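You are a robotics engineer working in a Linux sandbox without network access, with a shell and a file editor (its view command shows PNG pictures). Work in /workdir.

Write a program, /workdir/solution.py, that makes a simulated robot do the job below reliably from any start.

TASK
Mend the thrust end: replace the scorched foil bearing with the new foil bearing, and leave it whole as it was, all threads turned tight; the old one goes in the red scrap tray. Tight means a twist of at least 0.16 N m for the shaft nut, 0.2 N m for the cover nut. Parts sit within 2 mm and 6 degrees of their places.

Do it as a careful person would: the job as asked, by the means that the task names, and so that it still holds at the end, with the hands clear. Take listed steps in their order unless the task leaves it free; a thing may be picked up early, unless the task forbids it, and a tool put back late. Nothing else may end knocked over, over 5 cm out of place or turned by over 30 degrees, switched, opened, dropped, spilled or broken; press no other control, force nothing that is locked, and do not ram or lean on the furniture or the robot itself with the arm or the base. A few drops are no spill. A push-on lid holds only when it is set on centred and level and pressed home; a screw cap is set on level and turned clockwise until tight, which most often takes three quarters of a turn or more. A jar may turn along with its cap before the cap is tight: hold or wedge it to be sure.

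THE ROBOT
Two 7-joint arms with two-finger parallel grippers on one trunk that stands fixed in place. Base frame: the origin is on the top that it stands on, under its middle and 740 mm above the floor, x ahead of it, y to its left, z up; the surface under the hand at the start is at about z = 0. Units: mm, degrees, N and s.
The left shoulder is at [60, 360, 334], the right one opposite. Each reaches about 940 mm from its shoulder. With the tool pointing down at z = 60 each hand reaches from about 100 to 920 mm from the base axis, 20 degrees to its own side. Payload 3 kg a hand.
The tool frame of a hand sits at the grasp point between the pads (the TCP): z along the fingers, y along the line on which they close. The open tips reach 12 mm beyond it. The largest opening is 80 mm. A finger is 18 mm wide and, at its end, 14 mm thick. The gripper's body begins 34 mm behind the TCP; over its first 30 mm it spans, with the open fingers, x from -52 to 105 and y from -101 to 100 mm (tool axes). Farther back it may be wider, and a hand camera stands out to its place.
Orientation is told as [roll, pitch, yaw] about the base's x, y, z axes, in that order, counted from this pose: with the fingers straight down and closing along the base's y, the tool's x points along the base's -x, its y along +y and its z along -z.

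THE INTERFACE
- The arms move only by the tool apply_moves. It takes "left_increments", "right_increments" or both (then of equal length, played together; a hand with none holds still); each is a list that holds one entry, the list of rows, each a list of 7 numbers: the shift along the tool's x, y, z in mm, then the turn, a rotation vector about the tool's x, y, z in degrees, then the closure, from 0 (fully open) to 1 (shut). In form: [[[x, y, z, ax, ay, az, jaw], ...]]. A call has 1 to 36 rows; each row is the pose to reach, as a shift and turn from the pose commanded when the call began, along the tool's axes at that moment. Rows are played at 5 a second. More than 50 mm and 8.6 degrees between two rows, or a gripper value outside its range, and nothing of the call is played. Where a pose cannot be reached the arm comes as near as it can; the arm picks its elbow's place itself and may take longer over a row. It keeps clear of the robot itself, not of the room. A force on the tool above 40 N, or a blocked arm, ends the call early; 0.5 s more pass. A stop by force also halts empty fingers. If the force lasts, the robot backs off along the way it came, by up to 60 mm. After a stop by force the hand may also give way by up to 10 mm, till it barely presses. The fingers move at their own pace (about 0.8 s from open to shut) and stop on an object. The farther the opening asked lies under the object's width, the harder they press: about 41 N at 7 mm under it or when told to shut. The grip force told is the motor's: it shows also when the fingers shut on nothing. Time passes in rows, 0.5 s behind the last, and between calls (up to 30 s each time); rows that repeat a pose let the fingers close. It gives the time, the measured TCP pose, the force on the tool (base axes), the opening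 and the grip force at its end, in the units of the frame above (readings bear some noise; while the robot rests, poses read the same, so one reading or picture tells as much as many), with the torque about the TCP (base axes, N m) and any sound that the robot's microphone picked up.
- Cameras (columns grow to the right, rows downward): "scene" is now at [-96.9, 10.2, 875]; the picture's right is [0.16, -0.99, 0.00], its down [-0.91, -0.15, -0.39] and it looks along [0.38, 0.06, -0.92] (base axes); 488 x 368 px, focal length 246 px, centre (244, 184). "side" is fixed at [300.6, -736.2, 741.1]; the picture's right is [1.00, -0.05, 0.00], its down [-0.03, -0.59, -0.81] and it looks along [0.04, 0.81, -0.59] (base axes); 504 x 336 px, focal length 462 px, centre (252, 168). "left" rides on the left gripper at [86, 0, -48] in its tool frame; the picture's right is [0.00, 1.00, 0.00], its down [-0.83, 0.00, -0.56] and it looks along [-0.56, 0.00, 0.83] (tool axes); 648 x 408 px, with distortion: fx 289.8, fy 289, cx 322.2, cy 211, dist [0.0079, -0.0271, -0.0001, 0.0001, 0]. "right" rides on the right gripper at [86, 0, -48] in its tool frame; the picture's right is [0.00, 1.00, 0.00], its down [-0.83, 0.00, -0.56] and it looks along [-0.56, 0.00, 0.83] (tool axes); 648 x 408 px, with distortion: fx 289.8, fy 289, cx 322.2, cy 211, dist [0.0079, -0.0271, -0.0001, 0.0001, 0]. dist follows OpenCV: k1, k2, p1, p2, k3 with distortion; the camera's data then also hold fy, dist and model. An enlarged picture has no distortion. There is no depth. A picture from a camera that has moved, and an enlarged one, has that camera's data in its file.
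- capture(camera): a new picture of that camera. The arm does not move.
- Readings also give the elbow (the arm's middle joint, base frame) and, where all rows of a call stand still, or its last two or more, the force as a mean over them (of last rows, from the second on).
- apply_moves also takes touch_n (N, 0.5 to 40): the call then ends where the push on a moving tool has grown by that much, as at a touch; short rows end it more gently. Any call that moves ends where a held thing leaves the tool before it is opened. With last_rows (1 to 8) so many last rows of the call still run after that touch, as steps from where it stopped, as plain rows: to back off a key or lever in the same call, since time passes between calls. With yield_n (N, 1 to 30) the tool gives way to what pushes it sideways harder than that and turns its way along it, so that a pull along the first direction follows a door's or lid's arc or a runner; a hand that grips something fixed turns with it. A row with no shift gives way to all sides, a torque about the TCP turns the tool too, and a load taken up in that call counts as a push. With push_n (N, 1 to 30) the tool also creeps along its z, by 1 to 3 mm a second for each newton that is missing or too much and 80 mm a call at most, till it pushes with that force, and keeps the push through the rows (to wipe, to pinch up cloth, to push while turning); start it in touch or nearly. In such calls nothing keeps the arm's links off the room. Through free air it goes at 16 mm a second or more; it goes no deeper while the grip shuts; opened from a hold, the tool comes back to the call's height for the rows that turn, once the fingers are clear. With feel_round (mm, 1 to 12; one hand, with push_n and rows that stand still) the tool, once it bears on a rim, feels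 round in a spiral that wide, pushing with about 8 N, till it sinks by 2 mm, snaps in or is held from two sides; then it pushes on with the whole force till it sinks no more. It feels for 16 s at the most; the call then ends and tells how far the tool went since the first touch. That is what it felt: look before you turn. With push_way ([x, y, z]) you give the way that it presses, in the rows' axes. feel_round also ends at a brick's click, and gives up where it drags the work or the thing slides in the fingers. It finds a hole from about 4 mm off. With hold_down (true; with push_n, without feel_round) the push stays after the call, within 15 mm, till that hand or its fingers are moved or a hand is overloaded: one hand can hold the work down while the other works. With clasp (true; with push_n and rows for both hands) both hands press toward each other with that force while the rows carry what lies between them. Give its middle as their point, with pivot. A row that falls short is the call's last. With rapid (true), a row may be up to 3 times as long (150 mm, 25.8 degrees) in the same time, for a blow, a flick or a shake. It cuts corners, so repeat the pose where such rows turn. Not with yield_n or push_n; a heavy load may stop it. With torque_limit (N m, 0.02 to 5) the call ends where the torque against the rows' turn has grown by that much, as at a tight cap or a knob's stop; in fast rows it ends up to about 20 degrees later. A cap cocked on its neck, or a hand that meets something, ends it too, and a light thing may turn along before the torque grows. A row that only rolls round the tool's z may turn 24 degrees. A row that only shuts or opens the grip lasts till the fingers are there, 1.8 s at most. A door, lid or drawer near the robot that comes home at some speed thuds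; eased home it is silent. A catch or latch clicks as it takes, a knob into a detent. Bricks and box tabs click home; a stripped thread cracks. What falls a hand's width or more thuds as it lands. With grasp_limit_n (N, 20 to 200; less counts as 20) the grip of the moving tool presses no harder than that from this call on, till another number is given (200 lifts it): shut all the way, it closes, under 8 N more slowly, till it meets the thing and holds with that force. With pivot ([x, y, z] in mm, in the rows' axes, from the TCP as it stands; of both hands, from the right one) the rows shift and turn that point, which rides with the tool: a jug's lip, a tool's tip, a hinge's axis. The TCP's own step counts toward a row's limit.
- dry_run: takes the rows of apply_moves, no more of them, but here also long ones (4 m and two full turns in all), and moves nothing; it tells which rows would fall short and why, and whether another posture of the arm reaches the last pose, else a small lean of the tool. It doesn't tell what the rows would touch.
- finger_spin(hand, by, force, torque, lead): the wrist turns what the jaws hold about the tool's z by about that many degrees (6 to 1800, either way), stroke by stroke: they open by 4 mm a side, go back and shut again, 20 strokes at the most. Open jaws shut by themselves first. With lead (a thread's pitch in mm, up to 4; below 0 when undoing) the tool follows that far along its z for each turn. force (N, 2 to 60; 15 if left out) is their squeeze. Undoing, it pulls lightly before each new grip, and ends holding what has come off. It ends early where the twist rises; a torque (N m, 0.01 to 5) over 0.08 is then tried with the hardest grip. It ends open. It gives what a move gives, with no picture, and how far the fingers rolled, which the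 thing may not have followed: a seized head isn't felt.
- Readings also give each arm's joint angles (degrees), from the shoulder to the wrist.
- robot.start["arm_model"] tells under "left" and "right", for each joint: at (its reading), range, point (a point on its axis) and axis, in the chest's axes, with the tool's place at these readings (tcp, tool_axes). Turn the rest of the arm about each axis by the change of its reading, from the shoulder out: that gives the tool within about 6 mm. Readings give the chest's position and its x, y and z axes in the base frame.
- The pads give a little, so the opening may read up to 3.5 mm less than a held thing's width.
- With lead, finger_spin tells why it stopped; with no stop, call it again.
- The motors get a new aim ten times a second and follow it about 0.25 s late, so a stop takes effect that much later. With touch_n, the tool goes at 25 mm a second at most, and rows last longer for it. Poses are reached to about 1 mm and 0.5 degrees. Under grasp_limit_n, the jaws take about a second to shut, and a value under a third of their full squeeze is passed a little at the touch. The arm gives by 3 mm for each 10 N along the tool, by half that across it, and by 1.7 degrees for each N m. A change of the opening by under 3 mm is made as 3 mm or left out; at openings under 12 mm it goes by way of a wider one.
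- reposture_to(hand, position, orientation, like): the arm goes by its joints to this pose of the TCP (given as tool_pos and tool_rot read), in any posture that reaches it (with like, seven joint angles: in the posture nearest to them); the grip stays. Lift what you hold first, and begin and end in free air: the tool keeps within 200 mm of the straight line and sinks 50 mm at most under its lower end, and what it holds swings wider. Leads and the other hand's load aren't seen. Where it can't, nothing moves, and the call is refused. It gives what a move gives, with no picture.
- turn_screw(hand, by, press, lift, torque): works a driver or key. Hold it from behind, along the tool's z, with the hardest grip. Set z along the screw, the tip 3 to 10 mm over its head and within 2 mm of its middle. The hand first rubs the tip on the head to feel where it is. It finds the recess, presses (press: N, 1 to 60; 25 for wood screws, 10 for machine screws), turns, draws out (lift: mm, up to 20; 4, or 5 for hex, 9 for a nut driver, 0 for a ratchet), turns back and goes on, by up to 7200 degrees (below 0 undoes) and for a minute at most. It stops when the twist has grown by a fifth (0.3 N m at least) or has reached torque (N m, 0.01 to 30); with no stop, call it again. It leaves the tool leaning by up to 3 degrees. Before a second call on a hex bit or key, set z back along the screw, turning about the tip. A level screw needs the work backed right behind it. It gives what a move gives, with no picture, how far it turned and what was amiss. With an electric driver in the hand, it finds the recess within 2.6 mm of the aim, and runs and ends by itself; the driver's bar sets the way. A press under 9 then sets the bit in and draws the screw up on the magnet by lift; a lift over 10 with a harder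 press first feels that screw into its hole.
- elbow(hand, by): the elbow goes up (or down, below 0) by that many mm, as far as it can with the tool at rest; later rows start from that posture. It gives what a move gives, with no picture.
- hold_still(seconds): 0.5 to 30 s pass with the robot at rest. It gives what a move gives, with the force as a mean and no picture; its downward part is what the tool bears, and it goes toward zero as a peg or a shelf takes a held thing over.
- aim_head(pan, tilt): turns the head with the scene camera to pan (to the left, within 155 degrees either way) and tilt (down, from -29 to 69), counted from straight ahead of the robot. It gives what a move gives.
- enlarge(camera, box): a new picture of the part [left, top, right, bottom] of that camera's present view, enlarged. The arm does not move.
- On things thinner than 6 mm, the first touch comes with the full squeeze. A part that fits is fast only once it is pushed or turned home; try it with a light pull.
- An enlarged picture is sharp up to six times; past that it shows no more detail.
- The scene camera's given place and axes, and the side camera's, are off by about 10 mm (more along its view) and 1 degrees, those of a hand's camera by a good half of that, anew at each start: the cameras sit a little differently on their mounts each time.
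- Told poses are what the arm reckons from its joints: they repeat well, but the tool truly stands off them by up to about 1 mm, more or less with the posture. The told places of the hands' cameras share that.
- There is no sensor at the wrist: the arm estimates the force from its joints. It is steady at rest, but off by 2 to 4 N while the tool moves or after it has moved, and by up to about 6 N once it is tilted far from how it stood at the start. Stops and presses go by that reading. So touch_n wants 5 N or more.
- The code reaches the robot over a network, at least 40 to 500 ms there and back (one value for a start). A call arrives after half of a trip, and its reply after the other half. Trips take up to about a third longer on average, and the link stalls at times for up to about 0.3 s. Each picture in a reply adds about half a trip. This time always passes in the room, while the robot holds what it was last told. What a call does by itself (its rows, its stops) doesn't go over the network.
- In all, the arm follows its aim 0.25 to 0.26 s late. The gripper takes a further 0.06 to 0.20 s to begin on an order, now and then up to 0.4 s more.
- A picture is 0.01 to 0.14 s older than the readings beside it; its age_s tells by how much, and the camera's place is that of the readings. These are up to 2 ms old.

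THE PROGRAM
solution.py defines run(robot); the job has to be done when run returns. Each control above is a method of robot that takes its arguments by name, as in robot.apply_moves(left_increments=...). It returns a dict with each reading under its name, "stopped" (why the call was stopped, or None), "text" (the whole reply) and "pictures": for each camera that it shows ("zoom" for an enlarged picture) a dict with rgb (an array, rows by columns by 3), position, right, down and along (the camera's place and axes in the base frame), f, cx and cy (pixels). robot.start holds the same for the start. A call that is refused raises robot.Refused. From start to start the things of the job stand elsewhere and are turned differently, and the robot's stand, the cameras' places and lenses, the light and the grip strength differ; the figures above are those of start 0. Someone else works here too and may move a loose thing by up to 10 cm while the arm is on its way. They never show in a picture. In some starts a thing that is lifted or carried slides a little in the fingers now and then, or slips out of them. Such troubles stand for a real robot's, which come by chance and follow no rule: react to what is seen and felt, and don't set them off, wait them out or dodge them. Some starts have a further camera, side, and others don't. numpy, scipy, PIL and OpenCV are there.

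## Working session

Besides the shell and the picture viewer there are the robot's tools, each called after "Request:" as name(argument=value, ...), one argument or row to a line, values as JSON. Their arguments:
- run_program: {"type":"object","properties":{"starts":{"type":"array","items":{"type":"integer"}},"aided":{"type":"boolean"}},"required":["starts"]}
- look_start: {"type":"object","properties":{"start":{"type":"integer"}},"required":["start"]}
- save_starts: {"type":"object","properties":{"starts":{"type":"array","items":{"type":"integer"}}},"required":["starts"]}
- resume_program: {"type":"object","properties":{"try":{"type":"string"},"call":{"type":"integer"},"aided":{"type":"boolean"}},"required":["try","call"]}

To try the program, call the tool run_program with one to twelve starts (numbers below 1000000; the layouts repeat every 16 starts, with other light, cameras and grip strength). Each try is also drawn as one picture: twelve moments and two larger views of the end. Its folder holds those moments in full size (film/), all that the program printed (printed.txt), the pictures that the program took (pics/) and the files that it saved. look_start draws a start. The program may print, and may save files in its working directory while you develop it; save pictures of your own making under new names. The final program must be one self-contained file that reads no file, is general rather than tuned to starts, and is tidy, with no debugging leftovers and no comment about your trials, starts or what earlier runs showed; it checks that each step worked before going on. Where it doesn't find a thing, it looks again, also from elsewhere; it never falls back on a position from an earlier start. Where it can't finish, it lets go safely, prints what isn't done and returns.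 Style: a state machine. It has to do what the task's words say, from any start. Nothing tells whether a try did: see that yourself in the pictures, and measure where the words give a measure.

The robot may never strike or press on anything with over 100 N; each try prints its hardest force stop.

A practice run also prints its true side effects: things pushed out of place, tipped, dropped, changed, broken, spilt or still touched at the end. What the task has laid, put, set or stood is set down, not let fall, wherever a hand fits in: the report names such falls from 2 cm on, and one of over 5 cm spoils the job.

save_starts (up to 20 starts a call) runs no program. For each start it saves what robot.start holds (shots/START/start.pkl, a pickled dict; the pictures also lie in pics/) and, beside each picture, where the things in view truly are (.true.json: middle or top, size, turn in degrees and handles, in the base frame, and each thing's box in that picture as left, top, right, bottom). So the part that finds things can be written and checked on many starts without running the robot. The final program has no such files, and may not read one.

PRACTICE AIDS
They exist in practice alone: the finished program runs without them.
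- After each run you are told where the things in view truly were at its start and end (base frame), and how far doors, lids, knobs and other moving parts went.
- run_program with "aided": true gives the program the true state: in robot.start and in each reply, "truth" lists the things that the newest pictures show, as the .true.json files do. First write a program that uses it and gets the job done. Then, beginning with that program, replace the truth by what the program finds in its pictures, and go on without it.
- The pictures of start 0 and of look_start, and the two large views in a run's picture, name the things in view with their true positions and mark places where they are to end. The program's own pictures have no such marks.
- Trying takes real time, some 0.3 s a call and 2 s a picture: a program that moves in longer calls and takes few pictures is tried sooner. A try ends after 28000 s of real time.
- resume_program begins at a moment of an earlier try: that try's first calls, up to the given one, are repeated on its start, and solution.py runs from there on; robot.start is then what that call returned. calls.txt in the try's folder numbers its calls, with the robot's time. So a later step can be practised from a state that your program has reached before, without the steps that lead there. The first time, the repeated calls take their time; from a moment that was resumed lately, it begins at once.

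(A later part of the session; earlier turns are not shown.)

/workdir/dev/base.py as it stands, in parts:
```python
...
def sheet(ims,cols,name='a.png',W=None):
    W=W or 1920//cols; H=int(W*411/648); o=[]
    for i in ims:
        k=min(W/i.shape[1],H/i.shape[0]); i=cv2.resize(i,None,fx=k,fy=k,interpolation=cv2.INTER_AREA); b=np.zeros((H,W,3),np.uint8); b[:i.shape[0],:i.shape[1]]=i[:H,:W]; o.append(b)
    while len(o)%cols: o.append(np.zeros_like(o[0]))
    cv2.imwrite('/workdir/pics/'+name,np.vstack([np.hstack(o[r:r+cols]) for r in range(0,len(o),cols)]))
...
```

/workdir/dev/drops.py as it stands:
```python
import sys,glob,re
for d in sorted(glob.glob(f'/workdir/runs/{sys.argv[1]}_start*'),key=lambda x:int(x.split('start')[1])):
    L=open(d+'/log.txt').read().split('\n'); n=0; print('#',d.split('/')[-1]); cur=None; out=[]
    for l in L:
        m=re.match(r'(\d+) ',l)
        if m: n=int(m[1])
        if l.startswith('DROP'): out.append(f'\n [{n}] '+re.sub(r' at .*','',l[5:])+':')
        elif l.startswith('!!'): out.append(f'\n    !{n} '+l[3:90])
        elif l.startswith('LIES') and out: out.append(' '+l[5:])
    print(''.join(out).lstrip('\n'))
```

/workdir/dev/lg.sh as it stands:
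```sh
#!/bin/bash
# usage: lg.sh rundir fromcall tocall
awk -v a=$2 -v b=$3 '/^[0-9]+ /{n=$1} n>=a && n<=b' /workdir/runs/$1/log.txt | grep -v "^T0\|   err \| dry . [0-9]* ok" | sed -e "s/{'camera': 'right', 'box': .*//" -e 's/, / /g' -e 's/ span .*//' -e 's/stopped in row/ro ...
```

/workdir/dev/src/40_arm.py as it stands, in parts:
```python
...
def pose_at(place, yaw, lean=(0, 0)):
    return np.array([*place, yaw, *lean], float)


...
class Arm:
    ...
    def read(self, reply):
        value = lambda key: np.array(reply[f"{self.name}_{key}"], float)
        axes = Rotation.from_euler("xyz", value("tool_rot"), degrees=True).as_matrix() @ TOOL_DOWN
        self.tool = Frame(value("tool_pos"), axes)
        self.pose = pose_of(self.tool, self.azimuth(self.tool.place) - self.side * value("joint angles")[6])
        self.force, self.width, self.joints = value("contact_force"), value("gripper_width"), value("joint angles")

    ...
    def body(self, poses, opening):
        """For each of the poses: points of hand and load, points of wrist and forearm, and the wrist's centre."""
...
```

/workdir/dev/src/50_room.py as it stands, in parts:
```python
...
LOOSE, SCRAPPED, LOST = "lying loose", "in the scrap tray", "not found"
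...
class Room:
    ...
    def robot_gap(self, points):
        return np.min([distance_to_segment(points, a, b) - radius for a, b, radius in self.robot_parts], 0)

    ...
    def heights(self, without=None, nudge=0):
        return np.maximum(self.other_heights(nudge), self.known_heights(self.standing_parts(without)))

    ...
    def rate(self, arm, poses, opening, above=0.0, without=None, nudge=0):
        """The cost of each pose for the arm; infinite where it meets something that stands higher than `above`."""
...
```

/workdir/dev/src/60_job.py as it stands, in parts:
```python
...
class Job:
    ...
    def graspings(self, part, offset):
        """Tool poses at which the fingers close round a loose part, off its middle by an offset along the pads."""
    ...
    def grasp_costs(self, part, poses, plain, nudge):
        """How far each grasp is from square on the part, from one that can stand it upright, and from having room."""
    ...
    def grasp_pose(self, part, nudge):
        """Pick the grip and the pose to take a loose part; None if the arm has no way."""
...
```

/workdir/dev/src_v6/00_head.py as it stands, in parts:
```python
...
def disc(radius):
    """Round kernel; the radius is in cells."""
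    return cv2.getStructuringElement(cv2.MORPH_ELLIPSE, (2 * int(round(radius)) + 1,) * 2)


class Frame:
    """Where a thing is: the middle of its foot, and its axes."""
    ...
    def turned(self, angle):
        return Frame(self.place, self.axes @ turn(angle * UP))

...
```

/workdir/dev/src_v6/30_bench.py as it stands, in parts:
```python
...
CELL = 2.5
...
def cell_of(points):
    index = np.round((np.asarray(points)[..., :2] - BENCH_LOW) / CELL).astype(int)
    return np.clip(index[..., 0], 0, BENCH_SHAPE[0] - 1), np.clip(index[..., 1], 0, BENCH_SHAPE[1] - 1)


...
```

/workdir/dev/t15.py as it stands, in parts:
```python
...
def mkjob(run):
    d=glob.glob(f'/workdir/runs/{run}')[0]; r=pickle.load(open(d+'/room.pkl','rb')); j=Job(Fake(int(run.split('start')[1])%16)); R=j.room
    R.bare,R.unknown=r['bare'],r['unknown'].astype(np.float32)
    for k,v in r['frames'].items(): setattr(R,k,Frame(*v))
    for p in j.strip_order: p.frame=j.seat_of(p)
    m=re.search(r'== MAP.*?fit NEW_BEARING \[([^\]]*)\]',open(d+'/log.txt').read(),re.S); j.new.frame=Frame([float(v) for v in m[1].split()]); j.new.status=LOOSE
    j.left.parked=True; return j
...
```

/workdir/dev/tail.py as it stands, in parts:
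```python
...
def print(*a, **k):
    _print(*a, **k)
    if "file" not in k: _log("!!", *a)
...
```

```bash
cd /workdir; dev/lg.sh 029_start92 747 768 220; echo ...; dev/lg.sh 029_start92 855 910 220; cat dev/t15.py | head -60
```

```text
747 t=1351.2 r n=5 p [479.4 -511.0 65.2] [0.1 -10.2 39.8] F [0.5 0.6 -2.8] Tz 0.13 w 65.8 g 0.0 q [32 25 -46 144 67 28 -113]
== SEARCH runner t 1351.2 real 1280
 examine [ 480.56 -510.88 10.01]
749 t=1354.0 r n=10 p [481.3 -511.1 129.7] [0.1 -0.1 64.7] F [0.9 0.5 -1.7] Tz 0.2 w 65.8 g 0.1 q [53 17 -68 146 31 31 -106]
750 enlarge 
 truth thrust runner [480.0 -511.0 10.0] [0.0 20.0] yaw 108.0 tilt 0
752 t=1358.6 r n=18 p [481.1 -510.9 130.0] [0.0 -0.1 164.7] F [1.1 -0.1 -0.9] Tz 0.17 w 65.8 g 0.1 q [34 9 -51 147 14 28 -195]
753 enlarge 
 truth thrust runner [480.0 -511.0 10.0] [0.0 20.0] yaw 108.0 tilt 0
 fit RUNNER [ 480.88 -510.77 0. ] yaw 0.4 tilt 0.0 score 0.48 moved [0.32 0.11 0. ] g20 1.1s
 fit RUNNER [ 480.89 -510.78 -0.21] yaw 0.4 tilt 0.3 score 0.48 moved [ 0. -0.01 -0.21] g1 0.3s
 EXAM runner 0.48 true [ 480.88 -510.77 10. ] 0
LIES runne(481,-511,10)t0
== FETCH runner t 1358.6 real 1287
 GRASP right 0 [ 480.66 -511.61 14.58 75. 9.66 -2.59] (8 53 66 0.0) 2.5s
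755 t=1363.6 r n=2 p [481.1 -510.9 130.0] [0.0 -0.1 164.7] F [1.1 -0.1 -1.1] Tz 0.15 w 65.8 g 0.0 q [34 9 -51 147 14 28 -195]
756 t=1367.9 r n=18 p [480.5 -511.7 97.5] [0.1 -9.9 75.0] F [-1.0 0.6 0.6] Tz 0.24 w 65.8 g 0.1 q [34 19 -52 143 47 35 -133]
757 enlarge 
 truth thrust runner [480.0 -511.0 10.0] [0.0 20.0] yaw 108.0 tilt 0
 fit RUNNER [ 481.16 -510.76 0. ] yaw 0.4 tilt 0.0 score 0.50 moved [0.27 0.01 0. ] g1 0.1s
758 t=1369.7 r n=4 p [480.2 -511.3 37.1] [0.1 -9.9 75.0] F [-2.0 -0.4 0.3] Tz 0.21 w 65.8 g 0.2 q [26 30 -41 139 63 33 -145]
759 enlarge 
 truth thrust runner [480.0 -511.0 10.0] [0.0 20.0] yaw 108.0 tilt 0
 fit RUNNER [ 481. -510.82 0. ] yaw 0.4 tilt 0.0 score 0.48 moved [-0.16 -0.06 0. ] g1 0.1s
760 t=1370.9 r n=2 p [481.7 -511.2 37.1] [0.1 -9.9 75.0] F [-1.9 -0.2 0.0] Tz 0.23 w 65.8 g 0.1 q [26 30 -41 139 63 33 -144]
761 t=1373.5 r n=10 {'touch_n': 8} p [480.9 -511.8 14.9] [0.1 -9.9 75.0] F [-0.9 0.9 0.1] Tz 0.15 w 65.8 g 0.0 q [23 33 -38 138 67 32 -148]
762 t=1375.3 r n=2 p [481.0 -512.0 14.8] [0.1 -9.9 75.0] F [-0.5 0.6 0.2] Tz 0.19 w 52.3 g 37.8 q [23 34 -38 138 67 32 -148]
763 t=1376.7 r n=4 p [480.6 -511.6 29.6] [0.1 -9.9 75.0] F [-0.9 0.2 -3.0] Tz 0.1 w 52.3 g 38.1 q [24 31 -40 139 64 33 -146]
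== STOW runner t 1376.7 real 1305
765 t=1378.9 r n=6 p [479.7 -511.4 59.6] [0.0 -9.9 70.0] F [-0.2 0.5 -2.3] Tz 0.22 w 52.3 g 37.7 q [29 26 -45 141 60 33 -137]
766 capture {'camera': 'right'}
 truth thrust runner [480.0 -511.0 55.0] [45.0 65.0] yaw 103.0 tilt 0
767 t=1380.3 r n=3 p [479.3 -511.9 33.0] [0.0 -9.9 70.0] F [-0.3 0.8 -1.4] Tz 0.17 w 52.3 g 38.3 q [26 30 -40 140 66 32 -142]
768 t=1384.3 r n=22 {'touch_n': 8} p [479.8 -512.0 14.8] [0.0 -10.0 70.0] F [-0.3 -0.8 -0.8] Tz 0.19 w 52.3 g 37.2 ["row 17 TOUCH
...
855 t=1518.3 r n=4 p [480.5 -511.5 29.3] [-0.2 -10.0 75.1] F [-0.7 -0.5 -4.0] Tz 0.08 w 52.3 g 38.1 q [24 31 -39 139 64 32 -146]
== STOW runner t 1518.3 real 1427
857 t=1520.5 r n=6 p [479.1 -511.0 60.0] [-0.1 -10.0 69.8] F [-1.6 0.3 -1.5] Tz 0.14 w 52.3 g 37.8 q [29 26 -45 142 60 33 -137]
858 capture {'camera': 'right'}
 truth thrust runner [479.0 -510.0 55.0] [45.0 65.0] yaw 58.0 tilt 0
859 t=1521.9 r n=3 p [479.3 -511.5 32.3] [-0.1 -10.0 69.7] F [-0.3 -0.1 -1.6] Tz 0.15 w 52.3 g 38.2 q [25 30 -40 140 66 32 -142]
860 t=1526.0 r n=22 {'touch_n': 8} p [480.1 -512.3 14.5] [-0.1 -10.1 69.7] F [0.1 -0.6 0.0] Tz 0.23 w 52.3 g 38.1 ["row 17 TOUCH
861 t=1527.1 r n=2 p [479.6 -512.2 14.3] [-0.1 -10.1 69.7] F [0.1 -0.8 -1.3] Tz 0.13 w 66.2 g 0.1 q [23 33 -37 138 69 31 -145]
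862 t=1528.7 r n=5 p [479.4 -512.1 64.1] [-0.1 -10.0 69.7] F [0.1 0.0 -1.8] Tz 0.13 w 66.2 g 0.1 q [28 24 -44 142 58 32 -136]
== SEARCH runner t 1528.7 real 1436
 examine [ 480.63 -510.9 10.01]
864 t=1531.0 r n=7 p [481.2 -511.3 130.2] [0.2 -0.1 64.6] F [-0.6 -1.0 -2.7] Tz 0.09 w 66.2 g 0.2 q [53 17 -69 146 31 32 -107]
865 enlarge 
 truth thrust runner [480.0 -512.0 10.0] [0.0 20.0] yaw 58.0 tilt 0
867 t=1535.6 r n=18 p [480.9 -511.4 129.9] [0.0 -0.2 164.6] F [0.4 0.3 -0.4] Tz 0.2 w 66.2 g 0.1 q [34 9 -52 147 15 28 -195]
868 enlarge 
 truth thrust runner [480.0 -512.0 10.0] [0.0 20.0] yaw 58.0 tilt 0
 fit RUNNER [ 480.85 -511.43 0. ] yaw 1.7 tilt 0.0 score 0.48 moved [ 0.22 -0.53 0. ] g20 1.2s
 fit RUNNER [ 480.83 -511.44 -0.14] yaw 1.7 tilt 0.3 score 0.48 moved [-0.01 -0.01 -0.14] g1 0.3s
 EXAM runner 0.48 true [ 480.85 -511.43 10. ] 0
LIES runne(481,-511,10)t0
== FETCH runner t 1535.6 real 1443
 GRASP right 0 [ 480.62 -512.27 14.58 75. 9.66 -2.59] (8 53 66 0.0) 2.5s
870 t=1540.7 r n=2 p [480.9 -511.3 129.9] [0.0 -0.2 164.6] F [0.4 0.3 -0.4] Tz 0.18 w 66.2 g 0.0 q [34 9 -52 147 15 28 -195]
871 t=1545.0 r n=18 p [480.6 -512.9 97.5] [-0.1 -9.9 75.0] F [-0.1 -0.1 0.0] Tz 0.12 w 66.2 g 0.0 q [34 19 -51 143 48 34 -134]
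872 enlarge 
 truth thrust runner [480.0 -512.0 10.0] [0.0 20.0] yaw 58.0 tilt 0
 fit RUNNER [ 480.75 -511.28 0. ] yaw 1.7 tilt 0.0 score 0.50 moved [-0.09 0.15 0. ] g1 0.1s
873 t=1546.7 r n=4 p [480.6 -512.4 37.1] [-0.1 -9.9 75.0] F [-0.8 -0.5 0.1] Tz 0.18 w 66.2 g 0.0 q [25 30 -41 139 63 33 -145]
874 enlarge 
 truth thrust runner [480.0 -512.0 10.0] [0.0 20.0] yaw 58.0 tilt 0
 fit RUNNER [ 480.51 -511.26 0. ] yaw 1.7 tilt 0.0 score 0.48 moved [-0.24 0.02 0. ] g1 0.1s
875 t=1547.9 r n=2 p [480.6 -512.3 37.2] [-0.1 -9.9 75.0] F [-0.8 -0.5 0.1] Tz 0.18 w 66.2 g 0.1 q [25 30 -41 139 63 33 -145]
876 t=1550.5 r n=10 {'touch_n': 8} p [480.4 -512.4 14.5] [-0.1 -9.9 75.0] F [-0.5 -0.5 0.0] Tz 0.16 w 66.2 g 0.0 q [22 33 -37 138 67 32 -148]
877 t=1552.2 r n=2 p [480.3 -512.4 14.4] [-0.1 -9.9 75.0] F [-0.6 -0.6 0.1] Tz 0.2 w 52.6 g 37.9 q [22 33 -37 138 67 32 -148]
878 t=1553.6 r n=4 p [480.4 -511.9 29.1] [-0.1 -9.9 75.0] F [-1.1 0.4 -3.1] Tz 0.09 w 52.6 g 38.1 q [24 31 -39 139 64 32 -146]
== STOW runner t 1553.6 real 1461
880 t=1556.6 r n=10 p [479.1 -511.0 59.6] [0.1 -10.0 40.1] F [-1.0 -0.1 -3.6] Tz 0.21 w 52.6 g 37.3 q [33 26 -46 143 69 28 -114]
881 capture {'camera': 'right'}
 truth thrust runner [480.0 -510.0 55.0] [45.0 65.0] yaw 23.0 tilt 0
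882 t=1558.0 r n=3 p [479.5 -510.6 32.3] [0.1 -10.0 40.1] F [0.6 -0.2 -1.2] Tz 0.25 w 52.6 g 38.5 q [28 31 -41 141 76 28 -119]
883 t=1561.9 r n=22 {'touch_n': 8} p [479.2 -511.2 14.4] [0.0 -10.0 40.1] F [0.2 0.0 0.1] Tz 0.13 w 52.6 g 37.7 ["row 17 TOUCH
884 t=1563.1 r n=2 p [479.3 -511.3 14.4] [0.0 -10.0 40.1] F [0.4 -0.1 -0.1] Tz 0.14 w 65.5 g 0.0 q [26 34 -38 139 80 28 -123]
885 t=1564.7 r n=5 p [478.8 -510.9 64.0] [0.0 -10.0 40.1] F [0.5 -0.1 -2.9] Tz 0.1 w 65.5 g 0.1 q [32 25 -46 144 67 28 -113]
== SEARCH runner t 1564.7 real 1471
 examine [ 480.03 -510.38 10. ]
887 t=1567.5 r n=10 p [479.8 -510.5 129.3] [0.3 -0.2 64.4] F [0.5 -1.3 -2.3] Tz 0.12 w 65.5 g 0.1 q [52 16 -68 146 30 31 -106]
888 enlarge 
 truth thrust runner [480.0 -511.0 10.0] [0.0 20.0] yaw 23.0 tilt 0
890 t=1572.1 r n=18 p [480.3 -510.3 130.0] [0.1 -0.1 164.5] F [0.6 -0.1 -1.8] Tz 0.17 w 65.5 g 0.1 q [34 9 -52 148 14 28 -194]
891 enlarge 
 truth thrust runner [480.0 -511.0 10.0] [0.0 20.0] yaw 23.0 tilt 0
 fit RUNNER [ 480.47 -510.58 -0. ] yaw 0.8 tilt 0.0 score 0.48 moved [ 0.44 -0.2 -0. ] g20 1.3s
 fit RUNNER [ 480.52 -510.72 0.18] yaw 0.8 tilt 0.4 score 0.48 moved [ 0.05 -0.14 0.18] g1 0.3s
 EXAM runner 0.48 true [ 480.47 -510.58 10. ] 0
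LIES runne(480,-511,10)t0
== FETCH runner t 1572.1 real 1478
 GRASP right 0 [ 480.25 -511.42 14.58 75. 9.66 -2.59] (8 53 66 0.0) 2.7s
893 t=1577.6 r n=2 p [480.3 -510.2 130.0] [0.1 -0.1 164.4] F [0.5 -0.1 -1.9] Tz 0.17 w 65.5 g 0.1 q [34 9 -52 148 14 28 -194]
894 t=1581.9 r n=18 p [479.9 -511.5 97.3] [0.2 -10.1 75.1] F [0.9 0.8 1.0] Tz 0.1 w 65.5 g 0.0 q [34 19 -52 143 47 35 -133]
895 enlarge 
 truth thrust runner [480.0 -511.0 10.0] [0.0 20.0] yaw 23.0 tilt 0
 fit RUNNER [ 480.6 -510.18 -0. ] yaw 0.8 tilt 0.0 score 0.50 moved [0.13 0.4 0. ] g1 0.1s
896 t=1583.6 r n=4 p [480.5 -511.3 37.5] [0.2 -10.1 75.1] F [0.0 -0.6 0.4] Tz 0.22 w 65.5 g 0.0 q [26 30 -41 139 62 33 -144]
897 enlarge 
 truth thrust runner [480.0 -511.0 10.0] [0.0 20.0] yaw 23.0 tilt 0
 fit RUNNER [ 480.55 -510.48 -0. ] yaw 0.8 tilt 0.0 score 0.47 moved [-0.05 -0.29 0. ] g1 0.1s
898 t=1584.8 r n=2 p [480.5 -511.3 37.6] [0.2 -10.1 75.1] F [0.0 -0.6 0.4] Tz 0.2 w 65.5 g 0.0 q [26 30 -41 139 62 33 -144]
899 t=1587.4 r n=10 {'touch_n': 8} p [480.3 -511.8 15.0] [0.2 -10.1 75.1] F [0.3 -0.2 0.4] Tz 0.19 w 65.5 g 0.0 q [23 33 -37 138 67 32 -148]
900 t=1589.3 r n=2 p [480.3 -511.8 15.0] [0.2 -10.1 75.1] F [0.3 0.0 0.5] Tz 0.19 w 52.8 g 38.1 q [23 33 -37 138 67 32 -148]
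901 t=1590.6 r n=4 p [480.3 -511.1 29.5] [0.2 -10.1 75.1] F [-1.1 -0.7 -3.4] Tz 0.15 w 52.8 g 38.1 q [24 31 -39 139 64 33 -146]
== STOW runner t 1590.6 real 1493
903 t=1592.8 r n=6 p [479.2 -511.3 60.2] [0.1 -10.0 70.1] F [0.7 -0.7 -3.8] Tz 0.12 w 52.8 g 38.3 q [29 26 -45 142 59 33 -137]
904 capture {'camera': 'right'}
 truth thrust runner [480.0 -511.0 55.0] [45.0 65.0] yaw 18.0 tilt 0
905 t=1594.3 r n=3 p [479.5 -511.2 33.2] [0.1 -10.0 70.1] F [-0.2 0.4 -1.3] Tz 0.17 w 52.8 g 37.7 q [25 30 -40 140 65 32 -142]
906 t=1598.2 r n=22 {'touch_n': 8} p [480.0 -512.2 14.7] [0.1 -10.0 70.1] F [0.1 0.4 0.6] Tz 0.26 w 52.8 g 37.8 ["row 17 TOUCH
907 t=1599.4 r n=2 p [480.0 -512.2 14.7] [0.1 -10.0 70.1] F [0.2 0.0 0.5] Tz 0.27 w 65.8 g 0.1 q [23 33 -37 138 69 32 -144]
908 t=1601.0 r n=5 p [479.4 -511.6 64.6] [0.1 -10.0 70.1] F [-1.8 -0.1 -2.1] Tz 0.09 w 65.8 g 0.1 q [28 24 -44 142 57 32 -136]
== SEARCH runner t 1601.0 real 1502
 examine [ 480.37 -510.92 9.7 ]
910 t=1603.3 r n=7 p [479.9 -511.1 129.5] [-0.3 0.0 64.6] F [0.7 0.4 -1.7] Tz 0.08 w 65.8 g 0.1 q [53 16 -69 147 31 31 -106]
exec(open('/workdir/dev/base.py').read())
class Fake:
    class Refused(Exception): pass
    def __init__(s,n): s.start=pickle.load(open(f'/workdir/shots/{n}/start.pkl','rb'))
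    def dry_run(s,**k): return dict(text="every row is in reach")
def mkjob(run):
    d=glob.glob(f'/workdir/runs/{run}')[0]; r=pickle.load(open(d+'/room.pkl','rb')); j=Job(Fake(int(run.split('start')[1])%16)); R=j.room
    R.bare,R.unknown=r['bare'],r['unknown'].astype(np.float32)
    for k,v in r['frames'].items(): setattr(R,k,Frame(*v))
    for p in j.strip_order: p.frame=j.seat_of(p)
    m=re.search(r'== MAP.*?fit NEW_BEARING \[([^\]]*)\]',open(d+'/log.txt').read(),re.S); j.new.frame=Frame([float(v) for v in m[1].split()]); j.new.status=LOOSE
    j.left.parked=True; return j
if __name__=='__main__':
  for run in sys.argv[1:]:
    j=mkjob(run); out=[]
    for p in j.strip_order[:5]:
        pl=next(j.room.free_spots(p,[j.right],j.cover if p in j.nuts else None)); p.frame=Frame(pl); p.status=LOOSE; out.append(f'{p.name.split()[0]} {pl[:2]}')
    print(run,*out)
  j=mkjob(sys.argv[1]); 
  for p in (j.cover,j.shaft_nut,j.runner,j.new):
    for tilt in p.shape.tilts:
        p.frame=p.shape.postures(np.array([380,-280.,0]),[tilt])[0 if tilt in(0,180) else 4]; p.status=LOOSE; t=time.time()
        pose=j.grasp_pose(p,0)
        if pose is None: print(p.name,tilt,None); continue
        arm=j.right; arm.tool=Frame(pose[:3],tool_axes(pose)); arm.aim=pose; j.take_up(p,p.frame)
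        poses,tilts=j.layings(p,np.array([380,-280.,0]),PITCHES); u=p.shape.unrest(tilts); k=u.argmin()
        print(p.name,tilt,p.grip,pose,'->',round(tilts[k]),f'{time.time()-t:.1f}s'); arm.load=None; arm.aim=at_height(pose,300)
    p.status=LOST
```

```bash
cd /workdir; cat dev/base.py | head -30; cat > dev/t28.py <<'EOF'
exec(open('/workdir/dev/t15.py').read().split("if __name__")[0])
j=mkjob('029_start92'); p=j.runner; arm=j.right
for q in j.strip_order: q.status=LOST
p.frame=Frame([480.88,-510.77,0]).turned(0.4); p.status=LOOSE; arm.aim=pose_at((481,-511,130),164)
p.grip=p.grips[0]
poses=j.graspings(p,0); c=j.grasp_costs(p,poses,True,0)
k=np.argsort(c)[:5]; print(c[k],poses[k])
lv=np.hypot(*poses.T[4:])<1e-6
print(lv.sum(), c[lv].min(), j.room.rate(arm,poses[lv],40,0,p).min(), np.hypot(*poses.T[4:]).min())
print(j.grasp_pose(p,0),p.grip)
p.frame=Frame([315,-331,0]).turned(0.4);print(j.grasp_pose(p,0),p.grip)
EOF
python3 dev/t28.py; dev/lg.sh 029_start92 385 445 200 | grep -v "truth\|fit \|enlarge\|capture" | head -70
```

```text
import pickle, json, glob, sys, time, os
import numpy as np
np.set_printoptions(precision=2,suppress=True,linewidth=170)
for _f in sorted(glob.glob('/workdir/dev/src/*.py')): exec(compile(open(_f).read(),_f,'exec'))
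def loadpic(path):
    d=json.load(open(path+'.json')); d['rgb']=cv2.imread(path+'.png')[:,:,::-1].copy(); return d
def toolof(pic):
    A=np.column_stack([pic[k] for k in('right','down','along')]); M=np.array([[0,1,0],[-.8264,0,-.5632],[-.5632,0,.8264]]).T
    R=Rotation.from_matrix(A@M.T).as_matrix(); return Frame(np.array(pic['position'])-R@[86,0,-48],R)
def draw(view,items,scale=1):
    im=cv2.resize(view.rgb[:,:,::-1].copy(),None,fx=scale,fy=scale)
    for shape,fr in items:
        for p in view.project(shape.outline(fr,view)[0]): cv2.circle(im,tuple(int(c) for c in np.round(((p+.5)*scale-.5)*16)),14,(255,0,255),-1,cv2.LINE_AA,4)
    return im
def sheet(ims,cols,name='a.png',W=None):
    W=W or 1920//cols; H=int(W*411/648); o=[]
    for i in ims:
        k=min(W/i.shape[1],H/i.shape[0]); i=cv2.resize(i,None,fx=k,fy=k,interpolation=cv2.INTER_AREA); b=np.zeros((H,W,3),np.uint8); b[:i.shape[0],:i.shape[1]]=i[:H,:W]; o.append(b)
    while len(o)%cols: o.append(np.zeros_like(o[0]))
    cv2.imwrite('/workdir/pics/'+name,np.vstack([np.hstack(o[r:r+cols]) for r in range(0,len(o),cols)]))
sys.path.insert(0,'/workdir/dev'); from pic import files
import ast,re
def runviews(run,calls,arm='right'):
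    """Views of these calls with the run's mount and the logged tool pose."""
    d=glob.glob(f'/workdir/runs/{run}')[0]; m=files(run); mount=pickle.load(open(d+'/room.pkl','rb'))['mount']; out={}
    for l in open(d+'/log.txt'):
        g=re.match(r'\d+ t=\S+ r .* p (\[.*?\]) (\[.*?\]) F .* w (\S+)',l)
        if g: pose=pose_of(Frame(eval(g[1]),Rotation.from_euler('xyz',eval(g[2]),degrees=True).as_matrix()@TOOL_DOWN),0); w=float(g[3])
        g=re.match(r'(\d+) (capture|enlarge)',l)
        if g and int(g[1]) in calls: out[int(g[1])]=View(loadpic(m[int(g[1])][:-4]),mount,pose,w)
[inf inf inf inf inf] [[ 482.31 -508.72   19.83 -125.    -24.57   17.21]
 [ 481.86 -509.37   20.2  -125.    -16.38   11.47]
 [ 481.38 -510.06   20.42 -125.     -8.19    5.74]
 [ 480.88 -510.77   20.5  -125.      0.     -0.  ]
 [ 480.38 -511.48   20.42 -125.      8.19   -5.74]]
61 inf inf 0.0
[ 480.66 -511.61   14.58   75.      9.66   -2.59] Grip(height=8, width=53, opening=66, cost=0.0)
[ 317.41 -330.35   16.09   15.     -7.76   28.98] Grip(height=8, width=53, opening=66, cost=0.0)
 EXAM runner 0.03 false [ 353.94 -244.38 15.55] 135
 examine [260.31 -29.82 84. ]
386 t=775.9 r n=21 p [260.7 -29.6 204.3] [0.0 0.0 33.7] F [0.8 -0.2 0.1] Tz 0.04 w 45.8 g 0.0 q [18 -21 44 156 22 41 9]
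388 t=781.3 r n=23 p [260.6 -29.8 204.6] [0.2 -0.2 173.6] F [0.9 1.1 0.3] Tz 0.19 w 45.8 g 0.0 q [41 -16 19 157 8 39 -121]
391 t=789.2 r n=32 p [260.7 -29.3 214.3] [0.1 -0.3 -41.3] F [0.4 1.3 0.4] Tz 0.11 w 45.8 g 0.1 q [5 -29 57 155 33 47 76]
394 t=793.8 r n=18 p [260.4 -30.1 214.1] [-0.1 0.1 58.6] F [-0.5 1.3 0.1] Tz 0.11 w 45.8 g 0.1 q [23 -21 38 156 19 42 -14]
 EXAM runner 0.14 false [251.41 -30.55 99.55] 135
397 t=800.7 r n=24 p [400.5 -520.3 399.4] [-0.2 -0.1 -89.9] F [0.5 1.1 -0.2] Tz 0.13 w 45.8 g 0.0 q [-39 -34 12 140 6 73 59]
398 t=802.0 r n=2 p [400.5 -520.3 399.4] [-0.2 -0.1 -89.8] F [0.5 1.2 -0.2] Tz 0.13 w 79.8 g 0.1 q [-39 -34 12 140 6 73 59]
401 t=806.4 r n=17 p [420.9 -301.0 419.4] [0.2 0.2 0.2] F [-0.4 -0.9 0.6] Tz 0.09 w 79.8 g 0.0 q [-8 -36 14 139 9 77 1]
402 t=807.4 r n=2 p [420.8 -301.0 419.4] [0.2 0.2 0.2] F [-0.4 -0.9 0.7] Tz 0.08 w 79.8 g 0.2 q [-8 -36 14 139 9 77 1]
405 t=811.9 r n=18 p [420.5 -300.1 419.6] [0.2 -0.2 100.1] F [-0.4 0.8 -0.1] Tz 0.16 w 79.8 g 0.1 q [14 -35 -3 139 -2 76 -89]
406 t=812.9 r n=2 p [420.5 -300.1 419.5] [0.2 -0.2 100.1] F [-0.5 0.9 0.1] Tz 0.17 w 79.8 g 0.1 q [14 -35 -3 139 -2 76 -89]
409 t=816.9 r n=15 p [560.7 -40.0 399.6] [0.4 -0.2 179.6] F [-0.8 -0.9 0.8] Tz 0.15 w 79.8 g 0.1 q [31 6 2 101 0 74 -147]
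410 t=817.8 r n=2 p [560.7 -40.1 399.6] [0.4 -0.2 179.6] F [-0.8 -0.9 0.7] Tz 0.15 w 79.8 g 0.0 q [31 6 2 101 0 74 -147]
413 t=820.6 r n=9 p [420.7 58.7 419.8] [0.4 0.4 -170.3] F [-0.1 0.1 -0.1] Tz 0.18 w 79.8 g 0.1 q [39 -2 10 108 0 74 -140]
414 t=821.6 r n=2 p [420.7 58.8 419.8] [0.4 0.4 -170.3] F [0.0 0.1 -0.2] Tz 0.16 w 79.8 g 0.0 q [39 -2 10 108 0 74 -140]
417 t=825.3 r n=14 p [380.0 200.0 400.0] [0.0 0.0 120.5] F [-0.1 -0.7 0.8] Tz 0.2 w 79.8 g 0.1 q [48 16 14 88 -4 77 -58]
418 t=826.3 r n=2 p [380.0 200.0 400.0] [0.0 0.0 120.5] F [-0.1 -0.8 0.7] Tz 0.21 w 79.8 g 0.1 q [48 16 14 88 -4 77 -58]
421 t=832.5 r n=26 p [380.3 200.1 419.4] [0.4 0.1 -44.8] F [-1.2 -0.4 -0.7] Tz 0.09 w 79.8 g 0.2 q [59 15 1 86 0 79 105]
422 t=833.4 r n=2 p [380.3 200.1 419.5] [0.4 0.1 -44.8] F [-1.3 -0.3 -0.7] Tz 0.08 w 79.8 g 0.2 q [59 15 1 86 0 79 105]
 peaks (320,-330)=0.99 (308,-295)=0.32 (282,-328)=0.27 (345,-302)=0.21
 examine [ 320. -330. 0.]
424 dry r 20 right hand would fall short: row 18 19 20 (row 18: the arm would meet the robot's body; short by 23.0 mm and 4.0 degrees; another posture of the arm reaches the last pose)
425 dry r 20 right hand would fall short: row 18 19 20 (row 18: the arm would meet the robot's body; short by 4.0 mm and 2.0 degrees; another posture of the arm reaches the last pose)
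427 t=844.1 r n=23 p [419.7 -300.1 418.9] [0.0 -0.3 100.0] F [0.6 2.4 -0.3] Tz 0.14 w 79.8 g 0.0 q [47 -42 -30 139 -19 80 -72]
430 t=848.5 r n=17 p [420.1 60.2 420.4] [0.0 0.1 -170.1] F [-0.6 -0.9 0.3] Tz 0.17 w 79.8 g 0.0 q [80 -2 -30 108 -1 74 -140]
 EXAM runner 0.50 true [ 314.75 -331.35 10. ] 0
LIES runne(315,-331,10)t0
== FETCH runner t 848.5 real 828
 GRASP right 0 [ 317.17 -330.7 16.09 15. -7.76 28.98] (8 53 66 0.0) 2.3s
433 t=853.7 r n=2 p [420.1 60.1 420.4] [0.0 0.1 -170.1] F [-0.7 -0.8 0.2] Tz 0.18 w 65.8 g 0.1 q [80 -2 -30 108 -1 74 -140]
434 t=860.8 r n=32 p [316.3 -331.3 98.6] [0.1 30.1 14.8] F [-1.1 1.8 1.2] Tz 0.21 w 65.8 g 0.1 q [46 -2 -39 161 -6 51 -2]
436 t=862.4 r n=4 p [317.7 -330.6 38.5] [0.1 30.2 14.9] F [-2.6 0.1 0.7] Tz 0.19 w 65.8 g 0.0 q [48 14 -36 159 10 40 -13]
438 t=863.6 r n=2 p [317.6 -330.7 38.5] [0.1 30.1 14.8] F [-2.6 0.0 0.8] Tz 0.18 w 65.8 g 0.0 q [48 14 -36 159 10 40 -13]
439 t=866.2 r n=10 {'touch_n': 8} p [317.6 -331.3 16.7] [0.1 30.2 14.8] F [-1.5 1.4 1.8] Tz 0.3 w 65.8 g 0.1 q [46 20 -31 158 16 37 -17]
440 t=867.9 r n=2 p [317.6 -331.2 16.7] [0.1 30.1 15.3] F [-1.5 1.2 1.7] Tz 0.32 w 52.2 g 37.2 q [46 20 -31 158 16 36 -17]
441 t=869.3 r n=4 p [317.6 -330.5 31.5] [0.1 30.1 15.3] F [-2.0 0.7 -2.4] Tz 0.11 w 52.2 g 37.7 q [47 16 -34 159 12 39 -15]
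== STOW runner t 869.3 real 845
443 t=875.3 r n=25 p [479.8 -509.2 70.9] [0.0 9.9 -59.8] F [-0.9 1.0 -0.4] Tz 0.26 w 52.2 g 37.4 q [25 23 -43 140 39 37 10]
445 t=876.7 r n=3 p [480.2 -509.5 44.0] [0.0 9.9 -59.8] F [-1.6 -0.1 -1.4] Tz 0.08 w 52.2 g 37.8 q [22 28 -38 138 44 35 6]
```

```bash
cd /workdir; cat >> dev/t28.py <<'EOF'
p.frame=Frame([480.88,-510.77,0]).turned(0.4); p.grip=p.grips[0]; poses=j.graspings(p,0); P=poses[lv]
hand,links,wrist=arm.body(P,40)
print(np.linalg.norm(wrist-arm.shoulder,axis=1)[:3], np.hstack([hand,links])[...,2].min(1)[:3], arm.shoulder)
H=j.room.heights(p); c=cell_of(np.array([480,-510.]))
print(H[c[0]-30:c[0]+31:4,c[1]-30:c[1]+31:4].astype(int))
EOF
python3 dev/t28.py | tail -20
```

```text
61 inf inf 0.0
[ 480.66 -511.61   14.58   75.      9.66   -2.59] Grip(height=8, width=53, opening=66, cost=0.0)
[ 317.41 -330.35   16.09   15.     -7.76   28.98] Grip(height=8, width=53, opening=66, cost=0.0)
[374.62 374.62 374.62] [8.5 8.5 8.5] [  59.9 -360.   334. ]
[[0 0 0 0 0 0 0 0 0 0 0 0 0 0 0 0]
 [0 0 0 0 0 0 0 0 0 0 0 0 0 0 0 0]
 [0 0 0 0 0 0 0 0 0 0 0 0 0 0 0 0]
 [0 0 0 0 0 0 0 0 0 0 0 0 0 0 0 0]
 [0 0 0 0 0 0 0 0 0 0 0 0 0 0 0 0]
 [0 0 0 0 0 0 0 0 0 0 0 0 0 0 0 0]
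 [0 0 0 0 0 0 0 0 0 0 0 0 0 0 0 0]
 [0 0 0 0 0 0 0 0 0 0 0 0 0 0 0 0]
 [0 0 0 0 0 0 0 0 0 0 0 0 0 0 0 0]
 [0 0 0 0 0 0 0 0 0 0 0 0 0 0 0 0]
 [0 0 0 0 0 0 0 0 0 0 0 0 0 0 0 0]
 [0 0 0 0 0 0 0 0 0 0 0 0 0 0 0 0]
 [0 0 0 0 0 0 0 0 0 0 0 0 0 0 0 0]
 [0 0 0 0 0 0 0 0 0 0 0 0 0 0 0 0]
 [0 0 0 0 0 0 0 0 0 0 0 0 0 0 0 0]
 [0 0 0 0 0 0 0 0 0 0 0 0 0 0 0 0]]
```

```bash
cd /workdir; cat > dev/t29.py <<'EOF'
exec(open('/workdir/dev/t15.py').read().split("if __name__")[0])
ims=[]
for run in sys.argv[1:]:
    j=mkjob(run); H=j.room.heights()
    im=cv2.applyColorMap(np.clip(H/300*255,0,255).astype(np.uint8),cv2.COLORMAP_JET); im[(H==0)&j.room.bare]=(60,60,60); im=im[::-1,::-1].copy()
    cv2.putText(im,run,(5,20),0,0.7,(255,255,255),2); ims.append(im)
sheet(ims,min(len(ims),3),W=620)
EOF
python3 dev/t29.py 029_start92 029_start83 029_start87 029_start89 029_start84 029_start85
```

```text
(no output)
```

View /workdir/pics/a.png

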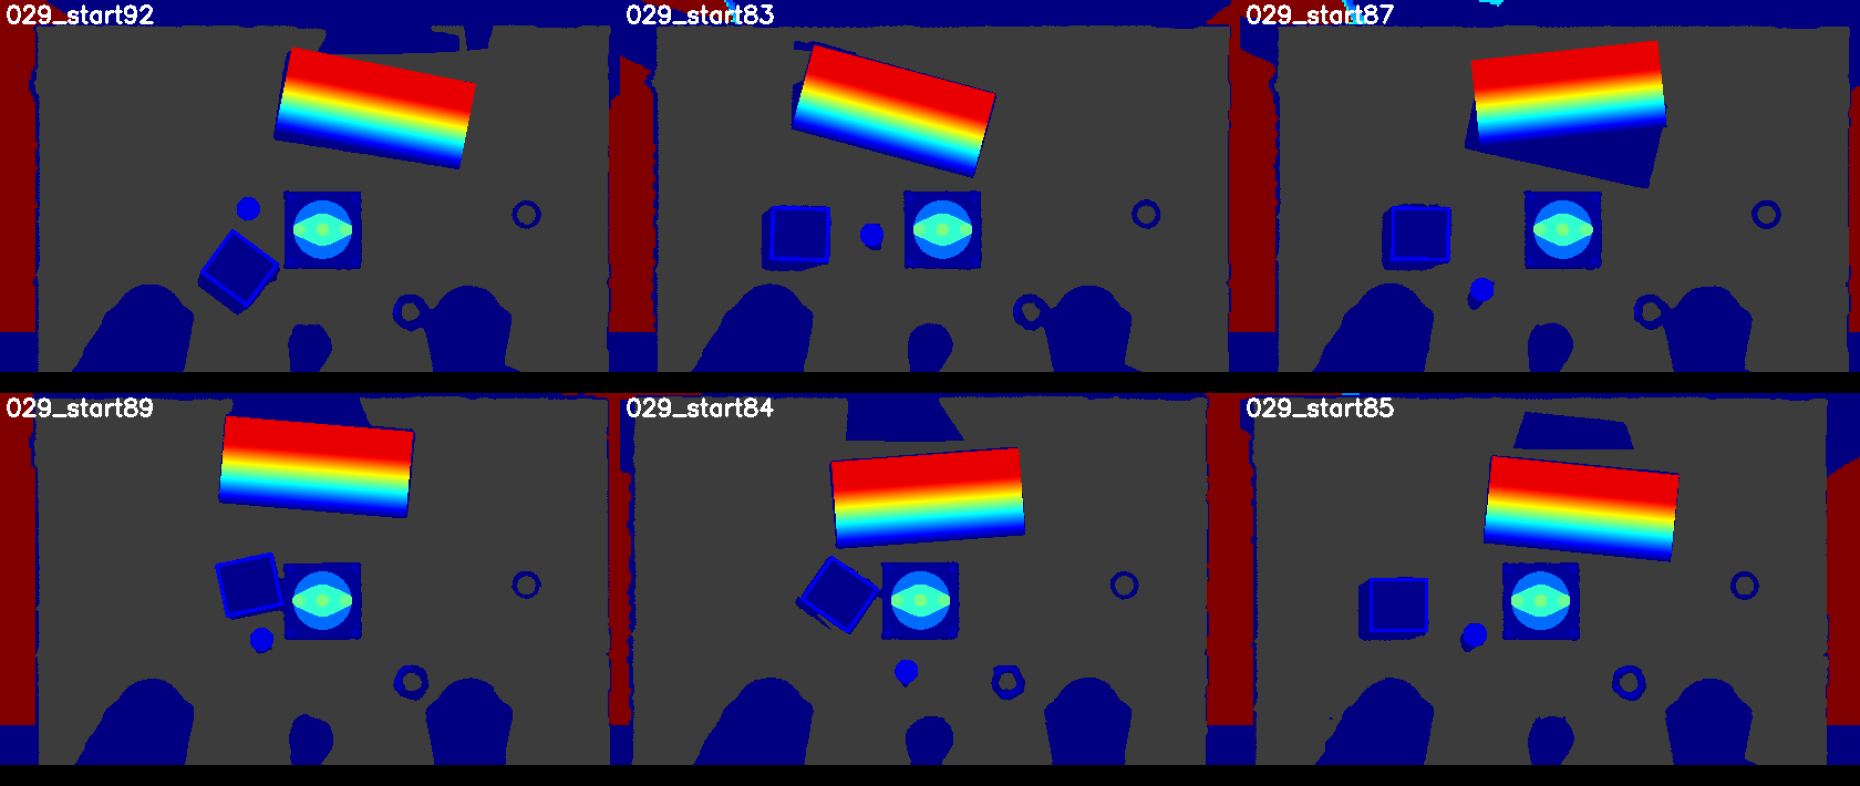

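```bash
cd /workdir; cat >> dev/t28.py <<'EOF'
print('----')
for pts,m in ((hand,1),(links,17)):
    under=cv2.dilate(H,disc(m/CELL))[cell_of(pts)]; bad=~((pts[...,2]>under+2)|(under<=1))
    print(bad.any(1).sum(), pts[bad][:5], under[bad][:5])
print(j.room.rate(arm,P,40,0,p)[:5], j.room.robot_gap(links).min())
EOF
python3 dev/t28.py | sed -n '/----/,$p'
```

```text
----
0 [] []
61 [[ 477.64 -371.52  172.5 ]
 [ 477.64 -371.52  172.5 ]
 [ 477.64 -371.52  172.5 ]
 [ 477.64 -371.52  172.5 ]
 [ 477.64 -371.52  172.5 ]] [175.64 175.64 175.64 175.64 175.64]
[inf inf inf inf inf] 84.16412344909776
```

```bash
cd /workdir; python3 dev/drops.py 029 | sed -n '/start83/,/start86/p' | cut -c1-260; grep -n "^[0-9]* t=.* q \[.*, -1[0-9][0-9], -[0-9]*, -\?[0-9]*\]" runs/029_start84/log.txt | head -3 | cut -c1-200
```

```text
# 029_start83
 [256] new bearing plain: new(249,129,15)t0
 [349] runner plain:
    !405 search (runner): it is nowhere to be seen
    !459 search (runner): it is nowhere to be seen runne(445,-151,10)t0
    !520 fetch (runner): it is not where it was
    !574 search (runner): it is nowhere to be seen
    !628 search (runner): it is nowhere to be seen
    !682 search (runner): it is nowhere to be seen
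    !736 search (runner): it is nowhere to be seen
    !790 search (runner): it is nowhere to be seen
    !790 Not done: the runner is not found; the shaft nut is lying loose; the cover is lying loo
# 029_start84
 [120] left cover nut tilted: left(332,-202,8)t180
 [261] shaft nut plain: shaft(337,-112,8)t180
 [325] runner plain: runne(273,-84,16)t13
 [368] new bearing tilted:
    !383 search (new bearing): out of reach
    !395 search (new bearing): out of reach
    !407 search (new bearing): out of reach
    !419 search (new bearing): out of reach
    !431 search (new bearing): out of reach
    !443 search (new bearing): out of reach
    !455 search (new bearing): out of reach
    !455 Not done: the new bearing is not found; the runner is lying loose; the shaft nut is lyi
    !459 retire (new bearing): out of reach
# 029_start85
 [240] scorched bearing plain: scorc(315,339,19)t0
 [286] new bearing plain: new(259,144,15)t0
    !432 the shaft nut stands fast against a twist of 0.19 N m
 [467] right cover nut lane: right(420,39,8)t0
    !501 MOVED leaflet [520.0, -72.0, 133.0] [533.0, -74.0, 133.0] right(300,211,7)t0
    !536 tighten (right cover nut): the force on the tool passed its limit at 63 N right(310,-33,142)t0P
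    !549 tighten (right cover nut): the fingers met something on the way down right(310,-33,141)t0P
    !562 tighten (right cover nut): the fingers met something on the way down right(310,-33,141)t0P
    !575 tighten (right cover nut): the fingers met something on the way down right(310,-33,141)t0P
    !608 tighten (right cover nut): the force on the tool passed its limit at 40 N right(310,-33,138)t0P
    !632 tighten (right cover nut): the force on the tool passed its limit at 40 N right(310,-33,137)t0P
    !653 tighten (right cover nut): the force on the tool passed its limit at 40 N
    !653 Not done: the right cover nut is on its post, but not home; the left cover nut is lying
# 029_start86
723:370 t=797.8 r n=3  p [202.5, 47.6, 194.9] [-19.6, -27.5, 134.9] F [0.6, 0.3, -1.2] Tz -0.23 w 61.4 g 0.0  q [14, 5, 34, 149, -101, -23, 24]
725:371 t=799.4 r n=2  p [202.4, 47.6, 194.8] [-19.6, -27.5, 135.0] F [0.6, 0.3, -1.2] Tz -0.24 w 0.0 g 31.9  q [14, 5, 34, 149, -101, -23, 24]
727:372 t=800.7 r n=0 {'seconds': 0.5} p [202.4, 47.6, 194.8] [-19.6, -27.5, 135.0] F [0.5, 0.3, -1.2] Tz -0.24 w 0.0 g 32.1  q [14, 5, 34, 149, -101, -23, 24]
```

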